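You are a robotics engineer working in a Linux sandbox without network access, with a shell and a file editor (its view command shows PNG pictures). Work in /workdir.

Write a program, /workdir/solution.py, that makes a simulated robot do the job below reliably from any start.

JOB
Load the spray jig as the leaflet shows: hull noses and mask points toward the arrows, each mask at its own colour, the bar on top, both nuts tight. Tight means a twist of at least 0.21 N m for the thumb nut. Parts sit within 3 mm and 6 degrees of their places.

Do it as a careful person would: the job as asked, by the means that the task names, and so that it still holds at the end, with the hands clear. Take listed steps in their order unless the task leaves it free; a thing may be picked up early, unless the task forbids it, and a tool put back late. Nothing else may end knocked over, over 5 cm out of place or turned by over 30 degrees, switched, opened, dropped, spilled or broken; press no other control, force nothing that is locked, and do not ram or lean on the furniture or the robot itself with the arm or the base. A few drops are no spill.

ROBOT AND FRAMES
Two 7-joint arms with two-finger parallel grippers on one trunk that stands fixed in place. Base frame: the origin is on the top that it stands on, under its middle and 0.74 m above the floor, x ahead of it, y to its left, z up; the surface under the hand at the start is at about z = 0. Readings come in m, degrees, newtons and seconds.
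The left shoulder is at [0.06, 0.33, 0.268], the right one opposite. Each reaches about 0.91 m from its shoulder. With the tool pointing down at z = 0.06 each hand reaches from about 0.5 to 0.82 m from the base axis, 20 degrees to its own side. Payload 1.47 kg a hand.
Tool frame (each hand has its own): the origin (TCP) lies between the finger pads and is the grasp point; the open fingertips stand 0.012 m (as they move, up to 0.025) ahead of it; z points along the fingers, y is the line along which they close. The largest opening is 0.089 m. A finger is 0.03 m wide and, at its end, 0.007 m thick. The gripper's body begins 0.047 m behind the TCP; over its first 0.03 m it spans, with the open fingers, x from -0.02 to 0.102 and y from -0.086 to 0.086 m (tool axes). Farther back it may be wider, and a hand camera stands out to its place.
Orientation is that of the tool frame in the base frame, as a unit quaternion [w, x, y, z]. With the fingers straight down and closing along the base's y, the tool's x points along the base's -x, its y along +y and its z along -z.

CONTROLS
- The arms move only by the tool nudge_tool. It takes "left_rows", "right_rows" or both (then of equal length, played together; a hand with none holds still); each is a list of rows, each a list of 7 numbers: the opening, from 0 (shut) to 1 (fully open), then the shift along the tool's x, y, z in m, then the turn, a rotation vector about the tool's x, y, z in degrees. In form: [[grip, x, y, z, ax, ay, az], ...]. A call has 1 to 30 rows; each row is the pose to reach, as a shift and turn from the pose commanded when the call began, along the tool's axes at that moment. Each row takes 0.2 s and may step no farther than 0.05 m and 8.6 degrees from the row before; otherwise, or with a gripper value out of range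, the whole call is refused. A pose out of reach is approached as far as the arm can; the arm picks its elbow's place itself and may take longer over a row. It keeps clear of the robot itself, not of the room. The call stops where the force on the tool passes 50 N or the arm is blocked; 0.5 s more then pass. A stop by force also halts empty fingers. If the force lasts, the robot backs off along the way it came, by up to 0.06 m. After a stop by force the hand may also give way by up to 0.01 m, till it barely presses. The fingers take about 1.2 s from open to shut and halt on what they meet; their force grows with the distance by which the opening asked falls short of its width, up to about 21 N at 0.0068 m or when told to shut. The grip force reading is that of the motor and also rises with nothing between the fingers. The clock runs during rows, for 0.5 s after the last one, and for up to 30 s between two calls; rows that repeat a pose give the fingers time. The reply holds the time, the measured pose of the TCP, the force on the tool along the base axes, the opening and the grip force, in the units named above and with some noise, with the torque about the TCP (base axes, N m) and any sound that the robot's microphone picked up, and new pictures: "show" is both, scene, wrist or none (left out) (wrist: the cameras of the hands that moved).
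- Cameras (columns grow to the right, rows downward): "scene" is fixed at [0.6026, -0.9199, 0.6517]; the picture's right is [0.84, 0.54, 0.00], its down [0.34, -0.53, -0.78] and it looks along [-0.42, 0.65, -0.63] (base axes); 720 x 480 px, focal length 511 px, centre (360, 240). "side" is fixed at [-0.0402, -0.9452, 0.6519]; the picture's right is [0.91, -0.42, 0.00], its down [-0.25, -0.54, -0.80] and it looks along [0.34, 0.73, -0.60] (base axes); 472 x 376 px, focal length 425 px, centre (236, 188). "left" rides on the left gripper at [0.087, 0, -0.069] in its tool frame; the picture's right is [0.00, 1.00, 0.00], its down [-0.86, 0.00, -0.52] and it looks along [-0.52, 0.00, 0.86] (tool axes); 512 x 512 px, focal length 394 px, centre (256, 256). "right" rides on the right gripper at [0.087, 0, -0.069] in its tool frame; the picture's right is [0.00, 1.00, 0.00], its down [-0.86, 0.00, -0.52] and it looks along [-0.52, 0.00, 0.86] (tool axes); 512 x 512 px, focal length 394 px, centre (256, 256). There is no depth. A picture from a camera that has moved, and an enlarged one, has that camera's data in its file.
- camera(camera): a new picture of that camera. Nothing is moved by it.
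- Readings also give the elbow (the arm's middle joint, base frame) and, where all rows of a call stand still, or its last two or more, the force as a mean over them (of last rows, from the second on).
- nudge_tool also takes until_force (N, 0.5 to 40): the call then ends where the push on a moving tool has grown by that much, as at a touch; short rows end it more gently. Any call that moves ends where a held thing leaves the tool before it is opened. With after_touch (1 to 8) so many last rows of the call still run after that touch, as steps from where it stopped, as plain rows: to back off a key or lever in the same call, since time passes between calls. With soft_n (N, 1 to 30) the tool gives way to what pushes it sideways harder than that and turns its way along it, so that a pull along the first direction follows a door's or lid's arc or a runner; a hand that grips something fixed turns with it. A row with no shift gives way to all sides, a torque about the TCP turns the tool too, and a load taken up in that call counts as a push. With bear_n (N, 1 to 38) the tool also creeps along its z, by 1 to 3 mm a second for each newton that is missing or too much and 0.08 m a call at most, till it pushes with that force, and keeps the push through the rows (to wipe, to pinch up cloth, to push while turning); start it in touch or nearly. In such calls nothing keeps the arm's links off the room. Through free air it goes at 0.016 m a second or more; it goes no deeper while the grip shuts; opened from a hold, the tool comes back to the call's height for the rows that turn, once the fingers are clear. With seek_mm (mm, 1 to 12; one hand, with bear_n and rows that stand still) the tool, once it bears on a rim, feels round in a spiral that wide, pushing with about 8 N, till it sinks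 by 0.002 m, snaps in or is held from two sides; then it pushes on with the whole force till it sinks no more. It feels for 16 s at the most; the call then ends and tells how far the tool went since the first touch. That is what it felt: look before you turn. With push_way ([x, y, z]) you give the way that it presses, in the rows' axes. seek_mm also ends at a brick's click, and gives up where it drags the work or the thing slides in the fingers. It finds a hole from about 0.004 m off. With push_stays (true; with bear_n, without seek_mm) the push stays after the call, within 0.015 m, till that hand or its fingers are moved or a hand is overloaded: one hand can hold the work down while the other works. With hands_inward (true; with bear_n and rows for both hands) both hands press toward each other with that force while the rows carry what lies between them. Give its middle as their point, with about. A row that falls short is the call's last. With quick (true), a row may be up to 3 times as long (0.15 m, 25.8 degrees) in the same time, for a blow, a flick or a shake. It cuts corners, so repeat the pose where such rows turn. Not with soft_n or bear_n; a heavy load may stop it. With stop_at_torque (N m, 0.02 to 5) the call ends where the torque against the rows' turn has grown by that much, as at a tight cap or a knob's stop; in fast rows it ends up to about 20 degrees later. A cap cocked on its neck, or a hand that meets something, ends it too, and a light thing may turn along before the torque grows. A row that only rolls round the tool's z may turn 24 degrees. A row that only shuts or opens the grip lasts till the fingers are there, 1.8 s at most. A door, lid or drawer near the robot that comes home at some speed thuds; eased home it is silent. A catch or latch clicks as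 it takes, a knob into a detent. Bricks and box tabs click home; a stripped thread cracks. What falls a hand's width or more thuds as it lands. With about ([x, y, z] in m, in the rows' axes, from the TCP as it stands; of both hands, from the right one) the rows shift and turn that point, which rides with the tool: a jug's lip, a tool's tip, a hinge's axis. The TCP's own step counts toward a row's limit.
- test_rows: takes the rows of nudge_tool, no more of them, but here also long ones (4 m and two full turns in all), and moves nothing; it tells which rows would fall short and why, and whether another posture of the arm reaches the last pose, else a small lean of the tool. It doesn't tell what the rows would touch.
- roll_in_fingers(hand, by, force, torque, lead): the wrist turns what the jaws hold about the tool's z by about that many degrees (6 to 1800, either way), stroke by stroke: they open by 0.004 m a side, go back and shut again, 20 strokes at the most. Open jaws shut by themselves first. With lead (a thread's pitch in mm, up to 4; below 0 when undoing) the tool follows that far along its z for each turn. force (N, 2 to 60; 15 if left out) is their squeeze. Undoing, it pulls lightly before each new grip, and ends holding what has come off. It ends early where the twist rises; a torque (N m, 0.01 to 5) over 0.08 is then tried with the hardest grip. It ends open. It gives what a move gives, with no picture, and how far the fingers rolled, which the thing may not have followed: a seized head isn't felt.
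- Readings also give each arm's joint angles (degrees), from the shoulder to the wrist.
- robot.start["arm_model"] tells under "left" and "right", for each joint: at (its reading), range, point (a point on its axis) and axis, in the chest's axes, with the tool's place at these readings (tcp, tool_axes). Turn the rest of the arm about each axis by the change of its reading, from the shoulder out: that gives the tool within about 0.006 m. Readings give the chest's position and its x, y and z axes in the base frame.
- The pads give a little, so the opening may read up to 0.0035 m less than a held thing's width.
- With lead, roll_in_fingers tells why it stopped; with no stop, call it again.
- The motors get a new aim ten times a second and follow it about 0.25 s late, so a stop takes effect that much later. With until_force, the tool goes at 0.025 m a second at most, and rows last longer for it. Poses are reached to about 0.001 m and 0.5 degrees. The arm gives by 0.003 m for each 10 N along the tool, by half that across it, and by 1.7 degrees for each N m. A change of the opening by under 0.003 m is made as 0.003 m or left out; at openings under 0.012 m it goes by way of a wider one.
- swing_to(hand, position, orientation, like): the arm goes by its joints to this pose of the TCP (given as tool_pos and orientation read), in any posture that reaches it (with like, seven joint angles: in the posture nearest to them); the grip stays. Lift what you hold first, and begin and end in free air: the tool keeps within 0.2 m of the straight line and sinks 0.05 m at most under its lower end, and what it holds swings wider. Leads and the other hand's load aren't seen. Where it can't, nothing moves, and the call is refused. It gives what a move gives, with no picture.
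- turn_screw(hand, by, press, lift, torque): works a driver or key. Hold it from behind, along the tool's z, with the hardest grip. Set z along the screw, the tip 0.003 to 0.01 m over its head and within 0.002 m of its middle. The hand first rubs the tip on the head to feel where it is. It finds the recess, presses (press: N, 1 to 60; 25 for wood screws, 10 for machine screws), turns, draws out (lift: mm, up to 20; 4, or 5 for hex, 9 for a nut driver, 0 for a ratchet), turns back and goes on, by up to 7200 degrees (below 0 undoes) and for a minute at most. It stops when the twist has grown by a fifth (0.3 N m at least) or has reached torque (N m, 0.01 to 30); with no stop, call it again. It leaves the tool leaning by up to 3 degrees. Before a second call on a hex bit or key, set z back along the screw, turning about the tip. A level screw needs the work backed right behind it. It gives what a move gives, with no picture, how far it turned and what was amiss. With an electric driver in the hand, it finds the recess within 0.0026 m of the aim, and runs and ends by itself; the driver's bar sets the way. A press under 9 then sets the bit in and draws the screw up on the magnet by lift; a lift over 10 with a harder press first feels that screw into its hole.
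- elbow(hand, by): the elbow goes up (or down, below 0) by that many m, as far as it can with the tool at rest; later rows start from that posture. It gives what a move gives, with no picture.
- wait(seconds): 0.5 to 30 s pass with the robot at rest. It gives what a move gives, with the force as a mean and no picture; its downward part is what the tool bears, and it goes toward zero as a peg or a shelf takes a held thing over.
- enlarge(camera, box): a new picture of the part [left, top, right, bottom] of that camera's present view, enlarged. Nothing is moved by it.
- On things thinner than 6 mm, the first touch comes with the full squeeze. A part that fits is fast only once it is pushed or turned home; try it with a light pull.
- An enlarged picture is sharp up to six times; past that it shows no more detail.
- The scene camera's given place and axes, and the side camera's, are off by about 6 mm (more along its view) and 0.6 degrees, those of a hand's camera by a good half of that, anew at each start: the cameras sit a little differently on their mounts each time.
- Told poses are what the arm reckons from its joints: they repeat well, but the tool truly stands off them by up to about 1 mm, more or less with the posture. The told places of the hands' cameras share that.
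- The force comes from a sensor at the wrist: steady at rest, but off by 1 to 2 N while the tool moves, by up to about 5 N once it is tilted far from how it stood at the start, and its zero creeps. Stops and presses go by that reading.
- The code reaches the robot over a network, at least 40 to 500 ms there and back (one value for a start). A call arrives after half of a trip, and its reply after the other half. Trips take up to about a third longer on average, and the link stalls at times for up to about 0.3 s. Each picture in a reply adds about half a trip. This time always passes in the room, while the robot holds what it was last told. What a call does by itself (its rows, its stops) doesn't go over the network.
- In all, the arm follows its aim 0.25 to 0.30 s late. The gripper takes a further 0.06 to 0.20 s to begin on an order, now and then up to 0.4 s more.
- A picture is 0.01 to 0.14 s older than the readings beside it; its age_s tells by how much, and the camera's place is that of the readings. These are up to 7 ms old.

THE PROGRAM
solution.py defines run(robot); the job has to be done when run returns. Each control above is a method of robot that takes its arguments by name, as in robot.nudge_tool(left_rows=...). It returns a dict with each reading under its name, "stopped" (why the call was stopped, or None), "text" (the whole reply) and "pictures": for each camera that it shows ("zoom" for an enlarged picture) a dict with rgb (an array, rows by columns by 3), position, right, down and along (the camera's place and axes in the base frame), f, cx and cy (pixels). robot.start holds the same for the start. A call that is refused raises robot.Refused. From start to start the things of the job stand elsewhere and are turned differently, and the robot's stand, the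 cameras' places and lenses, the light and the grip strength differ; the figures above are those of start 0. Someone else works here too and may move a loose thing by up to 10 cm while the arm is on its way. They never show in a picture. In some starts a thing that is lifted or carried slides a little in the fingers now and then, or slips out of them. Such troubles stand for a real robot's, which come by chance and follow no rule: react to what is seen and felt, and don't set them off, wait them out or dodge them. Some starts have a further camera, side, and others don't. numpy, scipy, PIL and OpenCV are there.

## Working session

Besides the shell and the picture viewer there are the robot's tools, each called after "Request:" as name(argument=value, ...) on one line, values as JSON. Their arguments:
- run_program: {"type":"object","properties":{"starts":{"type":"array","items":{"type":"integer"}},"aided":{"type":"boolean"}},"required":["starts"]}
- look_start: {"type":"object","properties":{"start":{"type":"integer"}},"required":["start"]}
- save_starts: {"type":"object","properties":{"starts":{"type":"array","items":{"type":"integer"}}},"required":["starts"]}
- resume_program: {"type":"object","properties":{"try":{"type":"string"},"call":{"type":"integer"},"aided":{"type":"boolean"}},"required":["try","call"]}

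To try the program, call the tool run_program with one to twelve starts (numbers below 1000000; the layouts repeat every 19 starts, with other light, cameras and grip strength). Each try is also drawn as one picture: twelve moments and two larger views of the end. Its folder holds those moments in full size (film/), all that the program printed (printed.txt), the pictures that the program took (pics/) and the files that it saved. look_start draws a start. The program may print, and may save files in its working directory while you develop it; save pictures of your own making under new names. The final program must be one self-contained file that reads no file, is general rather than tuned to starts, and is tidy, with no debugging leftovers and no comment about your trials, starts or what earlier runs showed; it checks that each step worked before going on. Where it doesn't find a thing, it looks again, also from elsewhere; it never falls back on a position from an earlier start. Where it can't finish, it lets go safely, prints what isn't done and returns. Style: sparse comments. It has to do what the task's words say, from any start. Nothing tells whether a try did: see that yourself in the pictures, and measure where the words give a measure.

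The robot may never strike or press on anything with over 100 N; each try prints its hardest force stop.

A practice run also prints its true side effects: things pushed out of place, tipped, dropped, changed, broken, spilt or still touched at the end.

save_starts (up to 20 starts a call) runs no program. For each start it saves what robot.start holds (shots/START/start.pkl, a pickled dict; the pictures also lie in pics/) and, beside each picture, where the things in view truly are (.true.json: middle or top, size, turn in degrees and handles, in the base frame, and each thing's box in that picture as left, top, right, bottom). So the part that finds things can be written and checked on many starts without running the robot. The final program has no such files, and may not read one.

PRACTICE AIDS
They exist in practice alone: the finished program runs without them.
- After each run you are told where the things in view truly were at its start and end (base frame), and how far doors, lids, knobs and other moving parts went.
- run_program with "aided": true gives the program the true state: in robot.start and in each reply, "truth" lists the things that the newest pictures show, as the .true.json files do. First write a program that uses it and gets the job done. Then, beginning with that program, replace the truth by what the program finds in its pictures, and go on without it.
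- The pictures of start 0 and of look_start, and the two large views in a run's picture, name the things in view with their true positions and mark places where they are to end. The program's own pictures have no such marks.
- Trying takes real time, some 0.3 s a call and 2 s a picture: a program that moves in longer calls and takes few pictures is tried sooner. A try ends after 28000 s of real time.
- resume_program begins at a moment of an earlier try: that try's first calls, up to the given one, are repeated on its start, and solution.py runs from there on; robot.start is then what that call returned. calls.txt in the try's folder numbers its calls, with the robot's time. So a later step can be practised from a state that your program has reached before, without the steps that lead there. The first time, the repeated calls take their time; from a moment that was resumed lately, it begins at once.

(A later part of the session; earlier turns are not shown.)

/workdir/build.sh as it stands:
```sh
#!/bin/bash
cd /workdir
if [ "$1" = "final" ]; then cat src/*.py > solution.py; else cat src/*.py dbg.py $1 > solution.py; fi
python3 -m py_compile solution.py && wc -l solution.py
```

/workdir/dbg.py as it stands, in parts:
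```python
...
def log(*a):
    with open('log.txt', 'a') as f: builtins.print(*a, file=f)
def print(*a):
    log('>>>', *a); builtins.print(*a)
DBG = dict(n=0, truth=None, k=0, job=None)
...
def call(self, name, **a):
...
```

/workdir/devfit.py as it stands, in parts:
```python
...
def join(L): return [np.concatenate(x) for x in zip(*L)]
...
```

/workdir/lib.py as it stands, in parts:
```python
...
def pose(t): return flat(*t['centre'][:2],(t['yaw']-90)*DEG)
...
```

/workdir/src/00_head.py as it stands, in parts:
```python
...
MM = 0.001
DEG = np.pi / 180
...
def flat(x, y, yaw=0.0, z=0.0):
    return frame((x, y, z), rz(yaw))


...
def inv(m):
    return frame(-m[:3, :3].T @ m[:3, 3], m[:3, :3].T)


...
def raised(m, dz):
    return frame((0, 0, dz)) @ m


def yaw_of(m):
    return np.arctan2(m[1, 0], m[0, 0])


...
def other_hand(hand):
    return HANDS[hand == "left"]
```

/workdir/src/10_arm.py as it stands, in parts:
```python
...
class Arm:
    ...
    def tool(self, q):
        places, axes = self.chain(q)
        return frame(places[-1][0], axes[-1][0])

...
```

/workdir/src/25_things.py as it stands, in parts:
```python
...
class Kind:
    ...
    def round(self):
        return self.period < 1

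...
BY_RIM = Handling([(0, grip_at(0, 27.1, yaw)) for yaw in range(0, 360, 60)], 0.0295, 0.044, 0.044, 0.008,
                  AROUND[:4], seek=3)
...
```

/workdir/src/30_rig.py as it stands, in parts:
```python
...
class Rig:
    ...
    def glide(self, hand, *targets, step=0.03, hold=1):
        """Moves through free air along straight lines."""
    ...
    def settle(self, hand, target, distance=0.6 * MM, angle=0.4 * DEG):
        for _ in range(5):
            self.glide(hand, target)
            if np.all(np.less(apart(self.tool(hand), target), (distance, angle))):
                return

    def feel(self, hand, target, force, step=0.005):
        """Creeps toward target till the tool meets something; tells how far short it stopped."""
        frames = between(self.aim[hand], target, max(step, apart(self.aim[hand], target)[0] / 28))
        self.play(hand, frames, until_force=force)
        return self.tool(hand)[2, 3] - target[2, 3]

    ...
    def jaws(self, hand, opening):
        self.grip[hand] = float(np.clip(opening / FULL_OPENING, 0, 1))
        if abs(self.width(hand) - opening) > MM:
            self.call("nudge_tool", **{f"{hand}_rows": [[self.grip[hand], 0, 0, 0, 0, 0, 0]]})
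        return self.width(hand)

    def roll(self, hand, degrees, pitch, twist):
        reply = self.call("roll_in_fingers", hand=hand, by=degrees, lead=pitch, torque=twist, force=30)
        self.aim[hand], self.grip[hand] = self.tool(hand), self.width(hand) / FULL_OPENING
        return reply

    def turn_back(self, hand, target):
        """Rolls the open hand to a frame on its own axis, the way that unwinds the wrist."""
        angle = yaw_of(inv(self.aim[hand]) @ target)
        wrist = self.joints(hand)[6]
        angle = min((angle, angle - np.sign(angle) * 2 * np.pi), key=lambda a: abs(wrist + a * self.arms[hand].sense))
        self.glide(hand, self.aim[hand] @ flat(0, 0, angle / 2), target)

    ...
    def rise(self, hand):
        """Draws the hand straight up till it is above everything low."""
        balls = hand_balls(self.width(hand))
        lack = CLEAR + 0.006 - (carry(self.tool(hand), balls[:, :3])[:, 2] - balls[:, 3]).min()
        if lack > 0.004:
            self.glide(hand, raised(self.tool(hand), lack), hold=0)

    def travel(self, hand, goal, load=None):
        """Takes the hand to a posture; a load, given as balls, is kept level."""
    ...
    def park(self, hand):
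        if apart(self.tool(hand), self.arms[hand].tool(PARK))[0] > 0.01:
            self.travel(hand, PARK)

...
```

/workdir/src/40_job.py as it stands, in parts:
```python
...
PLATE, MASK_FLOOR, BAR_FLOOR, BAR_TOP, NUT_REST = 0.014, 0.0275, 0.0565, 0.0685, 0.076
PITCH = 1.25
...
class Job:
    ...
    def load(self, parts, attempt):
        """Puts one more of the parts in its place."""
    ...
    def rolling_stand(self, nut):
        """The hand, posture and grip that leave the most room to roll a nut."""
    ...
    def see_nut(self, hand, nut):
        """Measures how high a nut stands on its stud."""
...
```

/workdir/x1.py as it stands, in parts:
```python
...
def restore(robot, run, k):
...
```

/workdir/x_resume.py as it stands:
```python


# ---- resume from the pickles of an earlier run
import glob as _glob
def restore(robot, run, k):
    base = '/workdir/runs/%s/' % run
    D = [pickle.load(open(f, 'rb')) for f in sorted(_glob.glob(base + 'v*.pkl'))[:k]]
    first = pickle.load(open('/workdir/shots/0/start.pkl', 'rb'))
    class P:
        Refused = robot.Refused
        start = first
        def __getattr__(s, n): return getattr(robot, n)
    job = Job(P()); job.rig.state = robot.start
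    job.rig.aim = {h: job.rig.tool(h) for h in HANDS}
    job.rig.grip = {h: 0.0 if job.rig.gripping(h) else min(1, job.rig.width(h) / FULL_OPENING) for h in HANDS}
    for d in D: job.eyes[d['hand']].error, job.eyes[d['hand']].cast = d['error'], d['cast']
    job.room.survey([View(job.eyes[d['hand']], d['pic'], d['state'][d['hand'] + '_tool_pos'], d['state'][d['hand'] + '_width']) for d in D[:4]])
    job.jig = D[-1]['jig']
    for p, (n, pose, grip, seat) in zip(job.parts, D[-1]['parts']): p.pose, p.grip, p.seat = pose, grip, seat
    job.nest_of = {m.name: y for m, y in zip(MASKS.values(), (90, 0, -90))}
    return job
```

```bash
cd /workdir && cat x_resume.py > x1.py && cat >> x1.py <<'E'
def run(robot):
    job = restore(robot, '028_start82', 72); rig = job.rig
    def yaws(): return [(t['yaw'], t['centre'][2]) for t in DBG['truth'] if 'nut' in t['name'] and np.linalg.norm(np.array(t['centre'][:2]) - nut.pose[:2, 3]) < .02]
    for k, nut in enumerate(job.nuts):
        plan = job.rolling_stand(nut); hand = plan.hand
        rig.park(other_hand(hand)); rig.rise(hand); rig.jaws(hand, BY_RIM.release); rig.travel(hand, plan.over)
        job.see_nut(hand, nut)
        hold = flat(*nut.pose[:2, 3], z=BAR_TOP) @ plan.grip
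        rig.glide(hand, raised(hold, .02)); rig.feel(hand, hold, 5); rig.settle(hand, hold, .4 * MM)
        print('nut', k, yaws())
        if k == 0: print([t for t in DBG['truth'] if 'nut' in t['name']])
        for tq in (.2, .25, .3, .3, .35, .4, .4, .5, .6, .8, 1.0):
            rig.settle(hand, hold, .4 * MM)
            r = rig.roll(hand, 60, PITCH, tq)
            rig.call('camera', camera=hand)
            print(' ', tq, r.get('fingers rolled'), r.get('strokes'), (r['stopped'] or '')[-40:], r.get('sound'), yaws(), 'tool %.0f' % (yaw_of(inv(hold) @ rig.tool(hand)) / DEG))
            rig.turn_back(hand, hold)
        rig.jaws(hand, BY_RIM.release)
        rig.glide(hand, raised(rig.tool(hand), .07))
E
./build.sh x1.py
```

```text
1846 solution.py
```

Request:
resume_program(try="028_start82", call=367, aided=true)

```text
start 82: the program ran to its end; ended at 1290 s after 178 calls; force stops 0; side effects: none; picture: runs/030_start82/film.png
truly, at the start (base frame, m): spray jig middle [0.312, 0.18, 0.041], turned -90.0 degrees; plain sand casting middle [0.174, 0.469, 0.011], turned 87.0 degrees; green spray mask middle [0.38, -0.284, 0.015], turned 174.0 degrees; plain sand casting middle [0.402, 0.545, 0.011], turned -142.0 degrees; brown spray mask middle [0.177, -0.068, 0.015], turned -140.0 degrees; plain sand casting middle [0.574, 0.436, 0.011], turned 124.0 degrees; white spray mask middle [0.326, -0.151, 0.015], turned 116.0 degrees; clamp bar middle [0.446, 0.149, 0.006], turned -95.0 degrees; thumb nut middle [0.392, 0.437, 0.008], turned 179.0 degrees; thumb nut middle [0.362, -0.056, 0.008], turned -22.0 degrees; spray jig leaflet middle [0.616, 0.142, 0.133], turned -89.0 degrees; green paint jar middle [0.656, -0.14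, 0.036], turned -102.0 degrees; brown paint jar middle [0.668, -0.215, 0.036], turned -88.0 degrees; white paint jar middle [0.656, -0.29, 0.036], turned -74.0 degrees
truly, at the end (base frame, m): spray jig middle [0.311, 0.18, 0.041], turned -90.0 degrees; plain sand casting middle [0.321, 0.181, 0.025], turned -90.0 degrees; green spray mask middle [0.316, 0.271, 0.042], turned -90.0 degrees; plain sand casting middle [0.321, 0.09, 0.025], turned -90.0 degrees; brown spray mask middle [0.317, 0.18, 0.042], turned -90.0 degrees; plain sand casting middle [0.32, 0.27, 0.025], turned -90.0 degrees; white spray mask middle [0.317, 0.09, 0.042], turned -90.0 degrees; clamp bar middle [0.316, 0.181, 0.063], turned -90.0 degrees; thumb nut middle [0.316, 0.032, 0.076], turned 76.0 degrees; thumb nut middle [0.316, 0.328, 0.076], turned 54.0 degrees; spray jig leaflet middle [0.616, 0.142, 0.133], turned -89.0 degrees
nut 0 [(77.0, 0.076)]
[{'name': 'thumb nut', 'centre': [0.316, 0.032, 0.076], 'size': [0.03, 0.03, 0.015], 'yaw': 77.0, 'tilt': 0, 'foot_top_z': [0.069, 0.084]}, {'name': 'thumb nut', 'centre': [0.316, 0.328, 0.076], 'size': [0.03, 0.03, 0.015], 'yaw': 57.0, 'tilt': 0, 'foot_top_z': [0.069, 0.084]}]
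  0.2 1.0 2 t the wrist rose to the torque asked for None [(77.0, 0.076)] tool 14
  0.25 1.0 2 t the wrist rose to the torque asked for None [(77.0, 0.076)] tool 14
  0.3 60.0 3  None [(77.0, 0.076)] tool 73
  0.3 1.0 2 t the wrist rose to the torque asked for None [(77.0, 0.076)] tool 16
  0.35 10.0 2 t the wrist rose to the torque asked for None [(77.0, 0.076)] tool 16
  0.4 60.0 1  None [(77.0, 0.076)] tool 60
  0.4 60.0 2  None [(76.0, 0.076)] tool 59
  0.5 60.0 1  None [(76.0, 0.076)] tool 60
  0.6 60.0 1  None [(76.0, 0.076)] tool 60
  0.8 60.0 1  None [(76.0, 0.076)] tool 60
  1.0 60.0 1  None [(76.0, 0.076)] tool 60
nut 1 [(57.0, 0.076)]
  0.2 15.0 2 t the wrist rose to the torque asked for None [(56.0, 0.076)] tool 20
  0.25 17.0 2 t the wrist rose to the torque asked for None [(56.0, 0.076)] tool 20
  0.3 20.0 2 t the wrist rose to the torque asked for None [(55.0, 0.076)] tool 20
  0.3 20.0 2 t the wrist rose to the torque asked for None [(55.0, 0.076)] tool 21
  0.35 60.0 1  None [(55.0, 0.076)] tool 60
  0.4 60.0 1  None [(55.0, 0.076)] tool 60
  0.4 60.0 1  None [(55.0, 0.076)] tool 60
  0.5 60.0 1  None [(55.0, 0.076)] tool 60
  0.6 60.0 1  None [(54.0, 0.076)] tool 60
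  0.8 60.0 1  None [(54.0, 0.076)] tool 60
  1.0 60.0 1  None [(54.0, 0.076)] tool 60
```

```bash
cd /workdir && cat runs/030_start82/printed.txt; grep -i -E "sound|crack|heard" runs/030_start82/log.txt | head
```

```text
nut 0 [(77.0, 0.076)]
[{'name': 'thumb nut', 'centre': [0.316, 0.032, 0.076], 'size': [0.03, 0.03, 0.015], 'yaw': 77.0, 'tilt': 0, 'foot_top_z': [0.069, 0.084]}, {'name': 'thumb nut', 'centre': [0.316, 0.328, 0.076], 'size': [0.03, 0.03, 0.015], 'yaw': 57.0, 'tilt': 0, 'foot_top_z': [0.069, 0.084]}]
  0.2 1.0 2 t the wrist rose to the torque asked for None [(77.0, 0.076)] tool 14
  0.25 1.0 2 t the wrist rose to the torque asked for None [(77.0, 0.076)] tool 14
  0.3 60.0 3  None [(77.0, 0.076)] tool 73
  0.3 1.0 2 t the wrist rose to the torque asked for None [(77.0, 0.076)] tool 16
  0.35 10.0 2 t the wrist rose to the torque asked for None [(77.0, 0.076)] tool 16
  0.4 60.0 1  None [(77.0, 0.076)] tool 60
  0.4 60.0 2  None [(76.0, 0.076)] tool 59
  0.5 60.0 1  None [(76.0, 0.076)] tool 60
  0.6 60.0 1  None [(76.0, 0.076)] tool 60
  0.8 60.0 1  None [(76.0, 0.076)] tool 60
  1.0 60.0 1  None [(76.0, 0.076)] tool 60
nut 1 [(57.0, 0.076)]
  0.2 15.0 2 t the wrist rose to the torque asked for None [(56.0, 0.076)] tool 20
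  0.25 17.0 2 t the wrist rose to the torque asked for None [(56.0, 0.076)] tool 20
  0.3 20.0 2 t the wrist rose to the torque asked for None [(55.0, 0.076)] tool 20
  0.3 20.0 2 t the wrist rose to the torque asked for None [(55.0, 0.076)] tool 21
  0.35 60.0 1  None [(55.0, 0.076)] tool 60
  0.4 60.0 1  None [(55.0, 0.076)] tool 60
  0.4 60.0 1  None [(55.0, 0.076)] tool 60
  0.5 60.0 1  None [(55.0, 0.076)] tool 60
  0.6 60.0 1  None [(54.0, 0.076)] tool 60
  0.8 60.0 1  None [(54.0, 0.076)] tool 60
  1.0 60.0 1  None [(54.0, 0.076)] tool 60
```

```bash
cd /workdir && cat x_resume.py > x1.py && cat >> x1.py <<'E'
def run(robot):
    job = restore(robot, '028_start82', 72); rig = job.rig
    def yaws(): return [t['yaw'] for t in DBG['truth'] if 'nut' in t['name'] and np.linalg.norm(np.array(t['centre'][:2]) - nut.pose[:2, 3]) < .02]
    for k, nut in enumerate(job.nuts):
        plan = job.rolling_stand(nut); hand = plan.hand
        rig.park(other_hand(hand)); rig.rise(hand); rig.jaws(hand, BY_RIM.release); rig.travel(hand, plan.over)
        job.see_nut(hand, nut)
        hold = flat(*nut.pose[:2, 3], z=BAR_TOP) @ plan.grip
        rig.glide(hand, raised(hold, .02)); rig.feel(hand, hold, 5); rig.settle(hand, hold, .4 * MM)
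        print('nut', k, yaws())
        def go(by, tq):
            rig.settle(hand, hold, .4 * MM)
            r = rig.roll(hand, by, PITCH * np.sign(by), tq)
            rig.call('camera', camera=hand)
            print(' ', by, tq, r.get('fingers rolled'), r.get('strokes'), (r['stopped'] or '')[-30:], yaws(), 'tool %.0f' % (yaw_of(inv(hold) @ rig.tool(hand)) / DEG))
            rig.turn_back(hand, hold)
            return r['stopped']
        for rep in range(2):
            for tq in (.1, .14, .17, .2, .23, .26, .3, .4):
                if not go(-50, tq): break
            for tq in (.05, .08, .12, .16, .2, .25, .3, 1, 1):
                go(90, tq)
        for tq in (.14, .17, .2, .23, .26, .3, .4):
            if not go(-50, tq): break
        rig.jaws(hand, BY_RIM.release)
        rig.glide(hand, raised(rig.tool(hand), .07))
E
./build.sh x1.py
```

```text
1853 solution.py
```

Request:
resume_program(try="028_start82", call=367, aided=true)

```text
start 82: the program ran to its end; ended at 2055 s after 427 calls; force stops 0; side effects: none; picture: runs/031_start82/film.png
truly, at the start (base frame, m): spray jig middle [0.312, 0.18, 0.041], turned -90.0 degrees; plain sand casting middle [0.174, 0.469, 0.011], turned 87.0 degrees; green spray mask middle [0.38, -0.284, 0.015], turned 174.0 degrees; plain sand casting middle [0.402, 0.545, 0.011], turned -142.0 degrees; brown spray mask middle [0.177, -0.068, 0.015], turned -140.0 degrees; plain sand casting middle [0.574, 0.436, 0.011], turned 124.0 degrees; white spray mask middle [0.326, -0.151, 0.015], turned 116.0 degrees; clamp bar middle [0.446, 0.149, 0.006], turned -95.0 degrees; thumb nut middle [0.392, 0.437, 0.008], turned 179.0 degrees; thumb nut middle [0.362, -0.056, 0.008], turned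 -22.0 degrees; spray jig leaflet middle [0.616, 0.142, 0.133], turned -89.0 degrees; green paint jar middle [0.656, -0.14, 0.036], turned -102.0 degrees; brown paint jar middle [0.668, -0.215, 0.036], turned -88.0 degrees; white paint jar middle [0.656, -0.29, 0.036], turned -74.0 degrees
truly, at the end (base frame, m): spray jig middle [0.311, 0.18, 0.041], turned -90.0 degrees; plain sand casting middle [0.321, 0.18, 0.025], turned -90.0 degrees; green spray mask middle [0.316, 0.271, 0.042], turned -90.0 degrees; plain sand casting middle [0.321, 0.09, 0.025], turned -90.0 degrees; brown spray mask middle [0.317, 0.18, 0.042], turned -90.0 degrees; plain sand casting middle [0.32, 0.27, 0.025], turned -90.0 degrees; white spray mask middle [0.317, 0.09, 0.042], turned -90.0 degrees; clamp bar middle [0.316, 0.181, 0.063], turned -90.0 degrees; thumb nut middle [0.316, 0.032, 0.076], turned 109.0 degrees; thumb nut middle [0.316, 0.328, 0.076], turned 95.0 degrees; spray jig leaflet middle [0.616, 0.142, 0.133], turned -89.0 degrees
for [82.0] tool -21
  -50 0.23 -50.0 1  [132.0] tool -50
  90 0.05 31.0 2 t rose to the torque asked for [87.0] tool 11
  90 0.08 0.0 2 t rose to the torque asked for [88.0] tool 1
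  90 0.12 1.0 2 t rose to the torque asked for [85.0] tool 5
  90 0.16 1.0 2 t rose to the torque asked for [83.0] tool 7
  90 0.2 1.0 2 t rose to the torque asked for [81.0] tool 8
  90 0.25 9.0 2 t rose to the torque asked for [78.0] tool 12
  90 0.3 66.0 4 t rose to the torque asked for [77.0] tool 17
  90 1 90.0 2  [76.0] tool 90
  90 1 90.0 2  [76.0] tool 90
  -50 0.14 -12.0 2 t rose to the torque asked for [77.0] tool -17
  -50 0.17 -1.0 2 t rose to the torque asked for [77.0] tool -1
  -50 0.2 -1.0 2 t rose to the torque asked for [78.0] tool -2
  -50 0.23 -17.0 2 t rose to the torque asked for [79.0] tool -18
  -50 0.26 -50.0 1  [109.0] tool -50
nut 1 [57.0]
  -50 0.1 0.0 2 t rose to the torque asked for [57.0] tool 0
  -50 0.14 -1.0 2 t rose to the torque asked for [58.0] tool -11
  -50 0.17 -50.0 2  [104.0] tool -60
  90 0.05 10.0 2 t rose to the torque asked for [94.0] tool 9
  90 0.08 10.0 2 t rose to the torque asked for [71.0] tool 24
  90 0.12 1.0 2 t rose to the torque asked for [62.0] tool 12
  90 0.16 10.0 2 t rose to the torque asked for [56.0] tool 18
  90 0.2 0.0 2 t rose to the torque asked for [56.0] tool -0
  90 0.25 73.0 4 t rose to the torque asked for [55.0] tool 82
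  90 0.3 90.0 3  [55.0] tool 93
  90 1 90.0 2  [55.0] tool 90
  90 1 90.0 2  [54.0] tool 90
  -50 0.1 -1.0 2 t rose to the torque asked for [54.0] tool -8
  -50 0.14 -1.0 2 t rose to the torque asked for [54.0] tool -9
  -50 0.17 -1.0 2 t rose to the torque asked for [56.0] tool -9
  -50 0.2 -10.0 2 t rose to the torque asked for [59.0] tool -13
  -50 0.23 -50.0 1  [95.0] tool -50
  90 0.05 10.0 2 t rose to the torque asked for [71.0] tool 26
  90 0.08 7.0 2 t rose to the torque asked for [66.0] tool 8
  90 0.12 1.0 2 t rose to the torque asked for [72.0] tool 0
  90 0.16 9.0 2 t rose to the torque asked for [57.0] tool 18
  90 0.2 17.0 2 t rose to the torque asked for [56.0] tool 19
  90 0.25 16.0 2 t rose to the torque asked for [56.0] tool 21
  90 0.3 20.0 2 t rose to the torque asked for [55.0] tool 22
  90 1 90.0 2  [55.0] tool 90
  90 1 90.0 2  [55.0] tool 90
  -50 0.14 -6.0 2 t rose to the torque asked for [56.0] tool -8
  -50 0.17 -1.0 2 t rose to the torque asked for [58.0] tool -12
  -50 0.2 -1.0 2 t rose to the torque asked for [59.0] tool -13
  -50 0.23 -50.0 1  [95.0] tool -50
```

```bash
cd /workdir && cat runs/031_start82/printed.txt
```

```text
nut 0 [77.0]
  -50 0.1 -17.0 2 t rose to the torque asked for [79.0] tool -18
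  -50 0.14 0.0 2 t rose to the torque asked for [79.0] tool -0
  -50 0.17 0.0 2 t rose to the torque asked for [79.0] tool -0
  -50 0.2 -50.0 2  [109.0] tool -50
  90 0.05 17.0 2 t rose to the torque asked for [90.0] tool 29
  90 0.08 1.0 2 t rose to the torque asked for [84.0] tool 7
  90 0.12 1.0 2 t rose to the torque asked for [85.0] tool 5
  90 0.16 1.0 2 t rose to the torque asked for [86.0] tool 3
  90 0.2 1.0 2 t rose to the torque asked for [83.0] tool 6
  90 0.25 1.0 2 t rose to the torque asked for [79.0] tool 10
  90 0.3 10.0 2 t rose to the torque asked for [77.0] tool 15
  90 1 90.0 2  [77.0] tool 90
  90 1 90.0 2  [77.0] tool 90
  -50 0.1 0.0 2 t rose to the torque asked for [77.0] tool -1
  -50 0.14 0.0 2 t rose to the torque asked for [77.0] tool 1
  -50 0.17 -13.0 2 t rose to the torque asked for [79.0] tool -18
  -50 0.2 -20.0 2 t rose to the torque asked for [82.0] tool -21
  -50 0.23 -50.0 1  [132.0] tool -50
  90 0.05 31.0 2 t rose to the torque asked for [87.0] tool 11
  90 0.08 0.0 2 t rose to the torque asked for [88.0] tool 1
  90 0.12 1.0 2 t rose to the torque asked for [85.0] tool 5
  90 0.16 1.0 2 t rose to the torque asked for [83.0] tool 7
  90 0.2 1.0 2 t rose to the torque asked for [81.0] tool 8
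  90 0.25 9.0 2 t rose to the torque asked for [78.0] tool 12
  90 0.3 66.0 4 t rose to the torque asked for [77.0] tool 17
  90 1 90.0 2  [76.0] tool 90
  90 1 90.0 2  [76.0] tool 90
  -50 0.14 -12.0 2 t rose to the torque asked for [77.0] tool -17
  -50 0.17 -1.0 2 t rose to the torque asked for [77.0] tool -1
  -50 0.2 -1.0 2 t rose to the torque asked for [78.0] tool -2
  -50 0.23 -17.0 2 t rose to the torque asked for [79.0] tool -18
  -50 0.26 -50.0 1  [109.0] tool -50
nut 1 [57.0]
  -50 0.1 0.0 2 t rose to the torque asked for [57.0] tool 0
  -50 0.14 -1.0 2 t rose to the torque asked for [58.0] tool -11
  -50 0.17 -50.0 2  [104.0] tool -60
  90 0.05 10.0 2 t rose to the torque asked for [94.0] tool 9
  90 0.08 10.0 2 t rose to the torque asked for [71.0] tool 24
  90 0.12 1.0 2 t rose to the torque asked for [62.0] tool 12
  90 0.16 10.0 2 t rose to the torque asked for [56.0] tool 18
  90 0.2 0.0 2 t rose to the torque asked for [56.0] tool -0
  90 0.25 73.0 4 t rose to the torque asked for [55.0] tool 82
  90 0.3 90.0 3  [55.0] tool 93
  90 1 90.0 2  [55.0] tool 90
  90 1 90.0 2  [54.0] tool 90
  -50 0.1 -1.0 2 t rose to the torque asked for [54.0] tool -8
  -50 0.14 -1.0 2 t rose to the torque asked for [54.0] tool -9
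  -50 0.17 -1.0 2 t rose to the torque asked for [56.0] tool -9
  -50 0.2 -10.0 2 t rose to the torque asked for [59.0] tool -13
  -50 0.23 -50.0 1  [95.0] tool -50
  90 0.05 10.0 2 t rose to the torque asked for [71.0] tool 26
  90 0.08 7.0 2 t rose to the torque asked for [66.0] tool 8
  90 0.12 1.0 2 t rose to the torque asked for [72.0] tool 0
  90 0.16 9.0 2 t rose to the torque asked for [57.0] tool 18
  90 0.2 17.0 2 t rose to the torque asked for [56.0] tool 19
  90 0.25 16.0 2 t rose to the torque asked for [56.0] tool 21
  90 0.3 20.0 2 t rose to the torque asked for [55.0] tool 22
  90 1 90.0 2  [55.0] tool 90
  90 1 90.0 2  [55.0] tool 90
  -50 0.14 -6.0 2 t rose to the torque asked for [56.0] tool -8
  -50 0.17 -1.0 2 t rose to the torque asked for [58.0] tool -12
  -50 0.2 -1.0 2 t rose to the torque asked for [59.0] tool -13
  -50 0.23 -50.0 1  [95.0] tool -50
```

```bash
cd /workdir && python3 - <<'E'
import pickle,glob,re,numpy as np
for d in sorted(glob.glob('runs/0[12][2478]_start*')):
    g={'left':[], 'right':[]}
    for f in sorted(glob.glob(d+'/v*.pkl'))[10::3]:
        try: s=pickle.load(open(f,'rb'))['state']
        except Exception: continue
        for h in g:
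            if s[h+'_grasp_force']>6 and s[h+'_width']>.01: g[h].append(s[h+'_grasp_force'])
    try: L=open(d+'/log.txt').read()
    except: continue
    rolls=re.findall(r'fingers rolled: (\S+) \| strokes: (\d+)( \| stopped)?',L)
    print(d[5:], {h:round(float(np.median(v)),1) if v else None for h,v in g.items()}, ' '.join('%d%s'%(float(a),'!' if c else '') for a,b,c in rolls))
E
```

```text
018_start38 {'left': 27.7, 'right': 27.5} 540 540 540 540 137! 540 540 540 540 11!
018_start40 {'left': 25.5, 'right': 25.7} 540 540 540 540 20! 540 540 540 540 20! 142!
018_start41 {'left': 27.7, 'right': 28.0} 540 540 540 540 1! 540 540 540 540 10!
018_start42 {'left': 27.7, 'right': 27.8} 540 540 540 540 16! 540 540 540 540 10!
018_start43 {'left': 27.8, 'right': 27.8} 540 540 540 540 10! 540 540 540 540 10!
018_start44 {'left': 27.5, 'right': 27.9} 540 540 540 540 10! 540 540 540 540 163!
018_start45 {'left': 27.5, 'right': 27.7} 540 540 540 540 26! 540 540 540 540 22!
018_start46 {'left': 27.9, 'right': 27.5} 
018_start47 {'left': None, 'right': None} 
018_start48 {'left': 22.5, 'right': 22.9} 540 540 540 540 20! 540 540 540 540 16!
022_start59 {'left': 28.0, 'right': 27.9} 540 540 540 540 88! 540 540 540 540 10!
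022_start65 {'left': 27.8, 'right': 27.6} 540 540 540 540 10! 540 540 540 540 27!
022_start66 {'left': 27.7, 'right': 27.4} 540 540 540 540 9! 540 540 540 540 1!
024_start57 {'left': 27.9, 'right': 27.6} 540 540 540 540 1! 540 540 540 540 26!
024_start58 {'left': 20.8, 'right': 21.3} 540 540 540 540 342! 540 540 540 540 1!
024_start60 {'left': 24.8, 'right': 24.9} 540 540 540 540 122! 540 540 540 540 10!
024_start61 {'left': 27.4, 'right': 27.9} 540 540 540 540 212! 540 540 540 540 10!
024_start68 {'left': 27.8, 'right': 27.7} 540 540 540 540 10! 540 540 540 540 116!
024_start69 {'left': 27.8, 'right': 27.8} 540 540 540 540 1! 540 540 540 540 1!
024_start70 {'left': 27.4, 'right': 28.2} 540 540 540 540 10! 540 540 540 540 10!
024_start71 {'left': 27.6, 'right': 28.1} 540 540 540 540 10! 540 540 540 540 123!
024_start72 {'left': 27.6, 'right': 27.8} 540 540 540 540 11! 540 540 540 540 1!
024_start73 {'left': 27.4, 'right': 28.3} 540 540 540 540 9! 540 540 540 540 10!
024_start74 {'left': 27.7, 'right': 27.6} 540 540 540 540 1!
024_start75 {'left': 23.9, 'right': 24.2} 540 540 540 540 27! 540 540 540 540 20!
027_start74 {'left': None, 'right': None} 
028_start78 {'left': 27.5, 'right': 28.1} 540 540 540 540 31! 540 540 540 540 31! -1! 0!
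028_start81 {'left': 27.4, 'right': 27.7} 540 540 540 540 68! 540 540 540 540 16! -20! -1!
028_start82 {'left': 27.6, 'right': 28.0} 540 540 540 540 20! 540 540 540 540 9! -40 -1!
028_start83 {'left': 27.6, 'right': None} 540 540 540 540 1! 540 540 540 540 149! -1! -40
028_start85 {'left': 26.0, 'right': 25.6} 540 540 540 540 1! 540 540 540 540 67! 0! 0!
028_start86 {'left': 27.5, 'right': 27.7} 540 540 540 540 10! 540 540 540 540 9! -40
028_start90 {'left': 27.7, 'right': 27.6} 540 540 540 540 10! 540 540 540 540 1! -1! -40
028_start93 {'left': 27.4, 'right': 28.1} 540 540 540 540 10! 540 540 540 540 20! -1! -1!
```

```bash
cd /workdir && cat > tight.py <<'E'
import glob,re,sys,numpy as np
for d in sorted(sum((glob.glob('runs/%s_start*'%p) for p in sys.argv[1:]),[])):
    try: L=open(d+'/log.txt').read()
    except: continue
    L=L.split('>>> The jig is loaded')[0]
    out=[]
    for sec in L.split('tighten nut')[1:]:
        y=[float(re.findall(r'[-\d.]+',m)[-1]) for m in re.findall(r'see_nut nut.*err.*',sec)[:2]]
        rolls=re.findall(r'fingers rolled: (\S+) \| strokes: (\d+)( \| stopped)?',sec)
        if len(y)==2: out.append('%5.1f (%s)'%((y[1]-y[0]+180)%360-180,' '.join('%d%s'%(float(a),'!' if c else '') for a,b,c in rolls[4:])))
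    print(d[5:],'  '.join(out))
E
python3 tight.py 018 022 024 028
```

```text
018_start38 
018_start40 
018_start41 
018_start42 
018_start43 
018_start44 
018_start45 
018_start46 
018_start47 
018_start48 
022_start59  14.0 (88!)   12.0 (10!)
022_start65  10.0 (10!)   13.0 (27!)
022_start66  12.0 (9!)   13.0 (1!)
024_start57  13.9 (1!)   12.0 (26!)
024_start58  13.0 (342!)   11.1 (1!)
024_start60  14.0 (122!)   14.0 (10!)
024_start61  14.0 (212!)   15.0 (10!)
024_start68  14.0 (10!)   15.0 (116!)
024_start69  13.0 (1!)   14.0 (1!)
024_start70  13.0 (10!)   14.0 (10!)
024_start71  13.0 (10!)   10.9 (123!)
024_start72  12.9 (11!)   12.0 (1!)
024_start73  16.0 (9!)   12.1 (10!)
024_start74  13.1 (1!)
024_start75  13.1 (27!)   12.0 (20!)
028_start78  12.9 (31!)   14.0 (31!)
028_start81  17.9 (68!)   15.1 (16!)
028_start82  12.0 (20!)   11.9 (9!)
028_start83  13.0 (1!)   14.0 (149!)
028_start85   0.0 (1!)   17.0 (67!)
028_start86  12.0 (10!)   13.1 (9!)
028_start90  11.9 (10!)   12.0 (1!)
028_start93  16.0 (10!)   12.0 (20!)
```

```bash
cd /workdir && grep -n -A14 -m1 "tighten nut" runs/028_start85/log.txt | cut -c1-200; grep -n "see_nut" runs/028_start85/log.txt; echo; grep -n -B8 -A3 "UNDO trouble" runs/028_start86/log.txt | cut -c1-200; echo;  grep -n -B12 -A25 "another posture" runs/028_start85/log.txt | cut -c1-220
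```

```text
183:#423 t=717 tighten nut {'attempt': 0}
184-      v100 see_jig jig 1.00/1 moved [ 1.   0.3 -0.2] [ 0.   0.  -0.1] err [-0.3  0.1  0.3] [ 0.   0.  -0.2]
185-      v100 see_nut nut 1.00/2 moved [-0.5 -0.8 -1. ] [-0.   0.2 -0.1] err [-187.8  167.4   75.6] [  0.    0.  -83.2]
186-   #431 feel -> 0.3 mm (0.0s)
187-   #437 t=779 roll_in_fingers: fingers rolled: 540.0 | strokes: 5
188-   #437 roll -> left [  0. -25.   0.  75.   0. 100.   0.] right [ 38.  15.  34. 124. -12.  44. -10.] (0.0s)
189-   #444 t=827 roll_in_fingers: fingers rolled: 540.0 | strokes: 5
190-   #444 roll -> left [  0. -25.   0.  75.   0. 100.   0.] right [ 37.  16.  35. 123. -13.  44.  -9.] (0.0s)
191-   #448 t=872 roll_in_fingers: fingers rolled: 540.0 | strokes: 5
192-   #448 roll -> left [  0. -25.   0.  75.   0. 100.   0.] right [ 37.  16.  35. 124. -12.  44. -10.] (0.0s)
193-   #455 t=921 roll_in_fingers: fingers rolled: 540.0 | strokes: 5
194-   #455 roll -> left [  0. -25.   0.  75.   0. 100.   0.] right [ 37.  17.  35. 123. -14.  45.  -9.] (0.0s)
195-   #458 t=936 roll_in_fingers: fingers rolled: 1.0 | strokes: 2 | stopped: the twist at the wrist rose to the torque asked for
196-   #458 roll -> left [  0. -25.   0.  75.   0. 100.   0.] right [ 38.  16.  34. 124. -13.  44.  -2.] (0.0s)
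197-      v101 see_jig jig 0.99/1 moved [-0.9  0.2 -0.2] [ 0.  0. -0.] err [-0.3  0.2  0.1] [ 0.   0.  -0.2]
185:      v100 see_nut nut 1.00/2 moved [-0.5 -0.8 -1. ] [-0.   0.2 -0.1] err [-187.8  167.4   75.6] [  0.    0.  -83.2]
198:      v101 see_nut nut 0.99/2 moved [ 0.  0. -7.] [ 0.  0. -0.] err [-187.8  167.4   68.6] [  0.    0.  -83.2]
256:      v116 see_nut nut 1.00/2 moved [0.3 0.7 0.4] [-0.2 -0.2  0.2] err [-0.7 -0.3 -0.5] [  0.    0.  102.9]
269:      v117 see_nut nut 0.99/2 moved [ 0.2 -0.  -7.3] [0. 0. 0.] err [-0.7 -0.4 -0.7] [  0.    0.  119.9]
272:      v118 see_nut nut 0.98/2 moved [-0.7 -0.8 -0.1] [ 0.   0.  -0.2] err [-0.1  0.  -1.1] [  0.    0.  -68.3]
277:      v120 see_nut nut 0.99/2 moved [ 1.9  0.8 -0.1] [0.  0.  0.2] err [-0.7 -0.3 -0.9] [  0.    0.  119.8]

177-   #346 roll -> left [ -0. -25.   0.  75.   0. 100.  -0.] right [-14. -21.  55. 154.  27.  42. 154.] (0.0s)
178-   #350 t=893 roll_in_fingers: fingers rolled: 9.0 | strokes: 2 | stopped: the twist at the wrist rose to the torque asked for
179-   #350 roll -> left [ -0. -25.   0.  75.   0. 100.  -0.] right [ 12. -14.  28. 155.  11.  38.  13.] (0.0s)
180-      v072 see_jig jig 1.00/1 moved [-0.5  0.  -0.2] [0.  0.  0.1] err [ 0.8  0.1 -0.2] [0.  0.  0.7]
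181-      v072 see_nut nut 1.00/2 moved [ 0.1  0.1 -7.6] [0.  0.  0.1] err [ 0.3  0.  -0.7] [ 0.   0.  -2.3]
182->>> The jig is loaded and both nuts are tight.
183-      v073 see_jig jig 0.45/2 moved [0. 0. 0.] [0. 0. 0.] err [ 1.4 -0.  -0.2] [0.  0.  0.7]
184-      v073 see_nut nut 0.45/2 moved [0. 0. 0.] [0. 0. 0.] err [-1.9 -2.4 -0.7] [ 0.   0.  51.7]
185:>>> UNDO trouble the jig isn't where it was
186-      v074 see_jig jig 1.00/1 moved [-0.4  0.  -0.1] [0. 0. 0.] err [ 1.  -0.  -0.4] [0.  0.  0.7]
187-      v074 see_nut nut 1.00/2 moved [-0.  -0.   0.5] [0. 0. 0.] err [ 0.3  0.  -0.3] [ 0.   0.  -2.3]
188-   #363 feel -> 0.6 mm (0.0s)

148-#344 t=588 load  {'attempt': 2}
149-#344 t=588 find  
150-#353 t=603 plan nut 
151-   #353 plan -> left 5.2 grip [ 0.   0.  27.1] yaw -120 goal 6 (2.2s)
152-#353 t=603 take nut 
153-#357 t=612 turn_over nut 
154-#357 t=612 plan upturned nut 
155-   #357 plan -> right 3.1 grip [ 0.   0.  35.7] yaw 60 goal 0 (0.6s)
156-#357 t=612 take upturned nut 
157-      v087 see_loose upturned nut 0.92/1 moved [-2.5  1.   0. ] [-0.  0.  0.] err [-11.7   1.4   0. ] [ -0.  -0. 123.]
158-   #370 feel -> -0.8 mm (0.0s)
159-      v089 see_held upturned nut 0.88/12 moved [-0.1 -0.1  0.8] [-0.1  0.1 -0. ] err [-0.1 -0.6  1. ] [ -0.1   0.5 142.9]
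160:>>> load: the right arm took another posture
161-#381 t=650 put_down right upturned nut 
162-#382 t=652 convey right upturned nut 
163-   #385 t=660 nudge_tool: stopped in row 19 (right hand): touch
164-   #385 feel -> 6.4 mm (0.0s)
165-#387 t=663 load  {'attempt': 3}
166-#387 t=663 find  
167-#396 t=678 plan nut 
168-   #396 plan -> left 4.4 grip [ 0.   0.  27.1] yaw 60 goal 2 (1.8s)
169-#396 t=678 take nut 
170-      v094 see_loose nut 0.96/1 moved [-0.2 -0.   0.1] [-0. -0.  0.] err [-0.1  0.7  0.1] [ -0.   0. -83.]
171-   #405 feel -> 0.0 mm (0.0s)
172-      v096 see_held nut 1.00/1 moved [-0.  -0.  -0.4] [ 0.2 -0.2 -0. ] err [ -0.1   0.5 105. ] [  0.3  -0.6 -82.9]
173-#409 t=699 convey left nut 
174-#410 t=701 insert left nut 
175-      v097 see_held nut 1.00/1 moved [-0.  -0.1 -0. ] [-0.2 -0.   0. ] err [-187.5  166.9  119.3] [ -0.2   0.3 -82.9]
176-      v097 see_jig jig 0.72/2 moved [ 1.2 -0.4 -0. ] [ 0.   0.  -0.8] err [ 0.5 -0.2  0.6] [ 0.   0.  -0.7]
177-      v097 see_stud jig 0.83/1 moved [ 0.4 -0.4 -0. ] [0. 0. 0.] err [ 0.9 -0.6  0.6] [ 0.   0.  -0.7]
178-      v098 see_held nut 0.98/1 moved [-0.  -0.  -0.1] [ 0.1 -0.1 -0. ] err [-186.6  166.4   94.4] [  0.2  -0.4 -84.1]
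179-   #420 t=713 nudge_tool: stopped in row 9 (left hand): touch
180-   #420 feel -> 3.0 mm (0.0s)
181-      v099 see_jig jig 0.82/2 moved [-2.2  0.3 -0. ] [0.  0.  0.6] err [-1.3 -0.3  0.5] [ 0.   0.  -0.1]
182-      v099 check_seat nut 0.94/3 moved [-0.3  0.1  0.1] [ 0.  -0.2  0.6] err [-187.   167.    76.7] [ -0.1  -0.2 -83.1]
183-#423 t=717 tighten nut {'attempt': 0}
184-      v100 see_jig jig 1.00/1 moved [ 1.   0.3 -0.2] [ 0.   0.  -0.1] err [-0.3  0.1  0.3] [ 0.   0.  -0.2]
185-      v100 see_nut nut 1.00/2 moved [-0.5 -0.8 -1. ] [-0.   0.2 -0.1] err [-187.8  167.4   75.6] [  0.    0.  -83.2]
```

```bash
cd /workdir && sed -n '135,147p;198,255p' runs/028_start85/log.txt | cut -c1-200; sed -n '370,386p' runs/028_start85/calls.txt; python3 - <<'E'
import pickle,cv2,numpy as np
a=[pickle.load(open('runs/028_start86/v%03d.pkl'%k,'rb')) for k in (73,74)]
print([x['hand'] for x in a],[x['state'][x['hand']+'_joint angles'] for x in a],[x['pic'].get('age_s') for x in a])
cv2.imwrite('v/a.png',np.hstack([x['pic']['rgb'] for x in a])[...,::-1])
E
```

```text
#315 t=541 find  
#324 t=556 plan nut 
   #324 plan -> left 4.4 grip [ 0.   0.  27.1] yaw -60 goal 6 (2.4s)
#324 t=556 take nut 
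#328 t=565 turn_over nut 
#328 t=565 plan upturned nut 
   #328 plan -> right 2.1 grip [ 0.   0.  35.7] yaw 0 goal 0 (0.1s)
#328 t=565 take upturned nut 
      v080 see_loose upturned nut 0.94/1 moved [-3.9 -0.5  0. ] [-0. -0.  0.] err [-0.1  0.1  0. ] [  0.  -0. 123.]
   #341 feel -> -0.2 mm (0.0s)
   #344 t=588 nudge_tool: stopped in row 6 (right hand): the held thing left the tool; the commanded pose is now the measured one
>>> load: stopped in row 6 (right hand): the held thing left the tool; the commanded pose is now the measured one
#344 t=588 put_down right upturned nut 
      v101 see_nut nut 0.99/2 moved [ 0.  0. -7.] [ 0.  0. -0.] err [-187.8  167.4   68.6] [  0.    0.  -83.2]
#461 t=940 load  {'attempt': 0}
#461 t=940 plan nut 
   #461 plan -> left 6.2 grip [ 0.   0.  27.1] yaw 0 goal 2 (1.4s)
#461 t=940 relay nut 
#461 t=940 plan nut 
   #461 plan -> right 7.4 grip [ 0.   0.  27.1] yaw -60 goal 8 (2.1s)
#461 t=940 take nut 
#463 t=947 turn_over nut 
#463 t=947 plan upturned nut 
   #463 plan -> left 4.6 grip [ 0.   0.  35.7] yaw -60 goal 0 (0.6s)
#463 t=947 take upturned nut 
      v103 see_loose upturned nut 0.93/1 moved [-0.2  0.4  0. ] [0. 0. 0.] err [-0.5 -0.1  0. ] [ -0.   0. 139.]
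   #475 feel -> -0.3 mm (0.0s)
      v105 see_held upturned nut 0.88/12 moved [ 0.1 -0.1  0.5] [-0.7 -0.4  0. ] err [-0.4  0.5  0.1] [ -0.   -1.  137.9]
      v106 see_held upturned nut 0.88/12 moved [-0.1  0.1 -0. ] [ 0.1  0.1 -0. ] err [ 6.6  0.3 21.5] [ 126.8    0.5 -127. ]
   #486 feel -> -0.5 mm (0.0s)
>>> load: the nut lay upside down
#490 t=992 put_down right nut 
#491 t=993 convey right nut 
   #494 t=1002 nudge_tool: stopped in row 19 (right hand): touch
   #494 feel -> 4.9 mm (0.0s)
#496 t=1004 load  {'attempt': 1}
#496 t=1004 plan nut 
   #496 plan -> left 7.2 grip [ 0.   0.  27.1] yaw 0 goal 2 (1.6s)
#496 t=1004 relay nut 
#496 t=1004 plan nut 
   #496 plan -> right 8.0 grip [ 0.   0.  27.1] yaw 120 goal 8 (2.2s)
#496 t=1004 take nut 
      v107 see_loose nut 0.99/1 moved [1.  0.3 0. ] [0. 0. 0.] err [-0.2 -0.6  0. ] [  0.   0. 103.]
   #505 feel -> 0.2 mm (0.0s)
      v109 see_held nut 1.00/1 moved [ 0.  -0.  -0.1] [0.7 0.5 0. ] err [-0.5  0.2 -0.3] [  0.    1.  102.9]
>>> load: the nut had to be put down on the way
#509 t=1026 put_down right nut 
#510 t=1028 convey right nut 
   #513 t=1035 nudge_tool: stopped in row 19 (right hand): touch
   #513 feel -> 6.1 mm (0.0s)
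#515 t=1038 load  {'attempt': 2}
#515 t=1038 plan nut 
   #515 plan -> right 4.8 grip [ 0.   0.  27.1] yaw 120 goal 2 (0.9s)
#515 t=1038 take nut 
      v110 see_loose nut 0.99/1 moved [0.2 0.5 0. ] [ 0.  0. -0.] err [ 0.7 -0.7  0. ] [  0.   0. 103.]
   #522 feel -> -0.7 mm (0.0s)
      v112 see_held nut 1.00/1 moved [-0.   0.  -0.4] [ 0.5  0.3 -0. ] err [0.1 0.3 0.1] [  0.4   0.6 102.9]
#529 t=1057 convey right nut 
#530 t=1059 insert right nut 
      v113 see_held nut 1.00/1 moved [ 0.  -0.  -0.1] [ 0.2  0.2 -0. ] err [ 0.2 -0.4  0.1] [ -0.3   0.6 102.3]
      v113 see_jig jig 0.88/1 moved [-0.6 -0.4 -0.2] [ 0.  0. -0.] err [-0.  -0.4 -0. ] [ 0.   0.  -0.3]
      v113 see_stud jig 1.00/1 moved [-0.2 -0.2 -0. ] [0. 0. 0.] err [-0.2 -0.6 -0. ] [ 0.   0.  -0.3]
      v114 see_held nut 0.98/1 moved [ 0. -0. -0.] [-0.  0. -0.] err [0.2 0.1 0.1] [ -0.3  -0.2 102.9]
   #540 t=1071 nudge_tool: stopped in row 8 (right hand): touch
   #540 feel -> 8.2 mm (0.0s)
   #541 t=1076 nudge_tool: the right tool went since the first touch: [-0.0001, -0.0002, -0.0005] | stopped in row 3 (right hand): it sank and bears again, or is held from two sides; the commanded pos
   #541 seek -> 4.9 mm (0.0s)
      v115 see_jig jig 1.00/1 moved [ 0.4  0.  -0.1] [ 0.   0.  -0.1] err [ 0.1 -0.6 -0.2] [ 0.   0.  -0.4]
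      v115 check_seat nut 1.00/2 moved [ 0.  -0.5 -0.8] [ 0.2  0.2 -0.1] err [-0.  -0.4 -0.8] [ -0.1   0.3 102.6]
#544 t=1080 tighten nut {'attempt': 0}
      v116 see_jig jig 1.00/1 moved [-0.  -0.1 -0.2] [0.  0.  0.2] err [ 0.1 -0.7 -0.3] [ 0.   0.  -0.1]
370 632.4 s nudge_tool
371 633.4 s nudge_tool
372 634.7 s nudge_tool
373 636.6 s nudge_tool
374 637.5 s nudge_tool
375 640.2 s swing_to
376 641.7 s swing_to
377 643.3 s swing_to
378 644.9 s swing_to
379 646.5 s swing_to
380 648.0 s swing_to
381 650.0 s swing_to
382 651.9 s nudge_tool
383 654.6 s swing_to
384 655.9 s nudge_tool
385 660.3 s nudge_tool
386 661.6 s nudge_tool
['right', 'right'] [[44.4, 23.4, 22.4, 98.5, -10.2, 60.1, 25.3], [40.3, -22.1, -0.8, 149.5, -0.4, 52.7, -5.3]] [0.013, 0.018]
```

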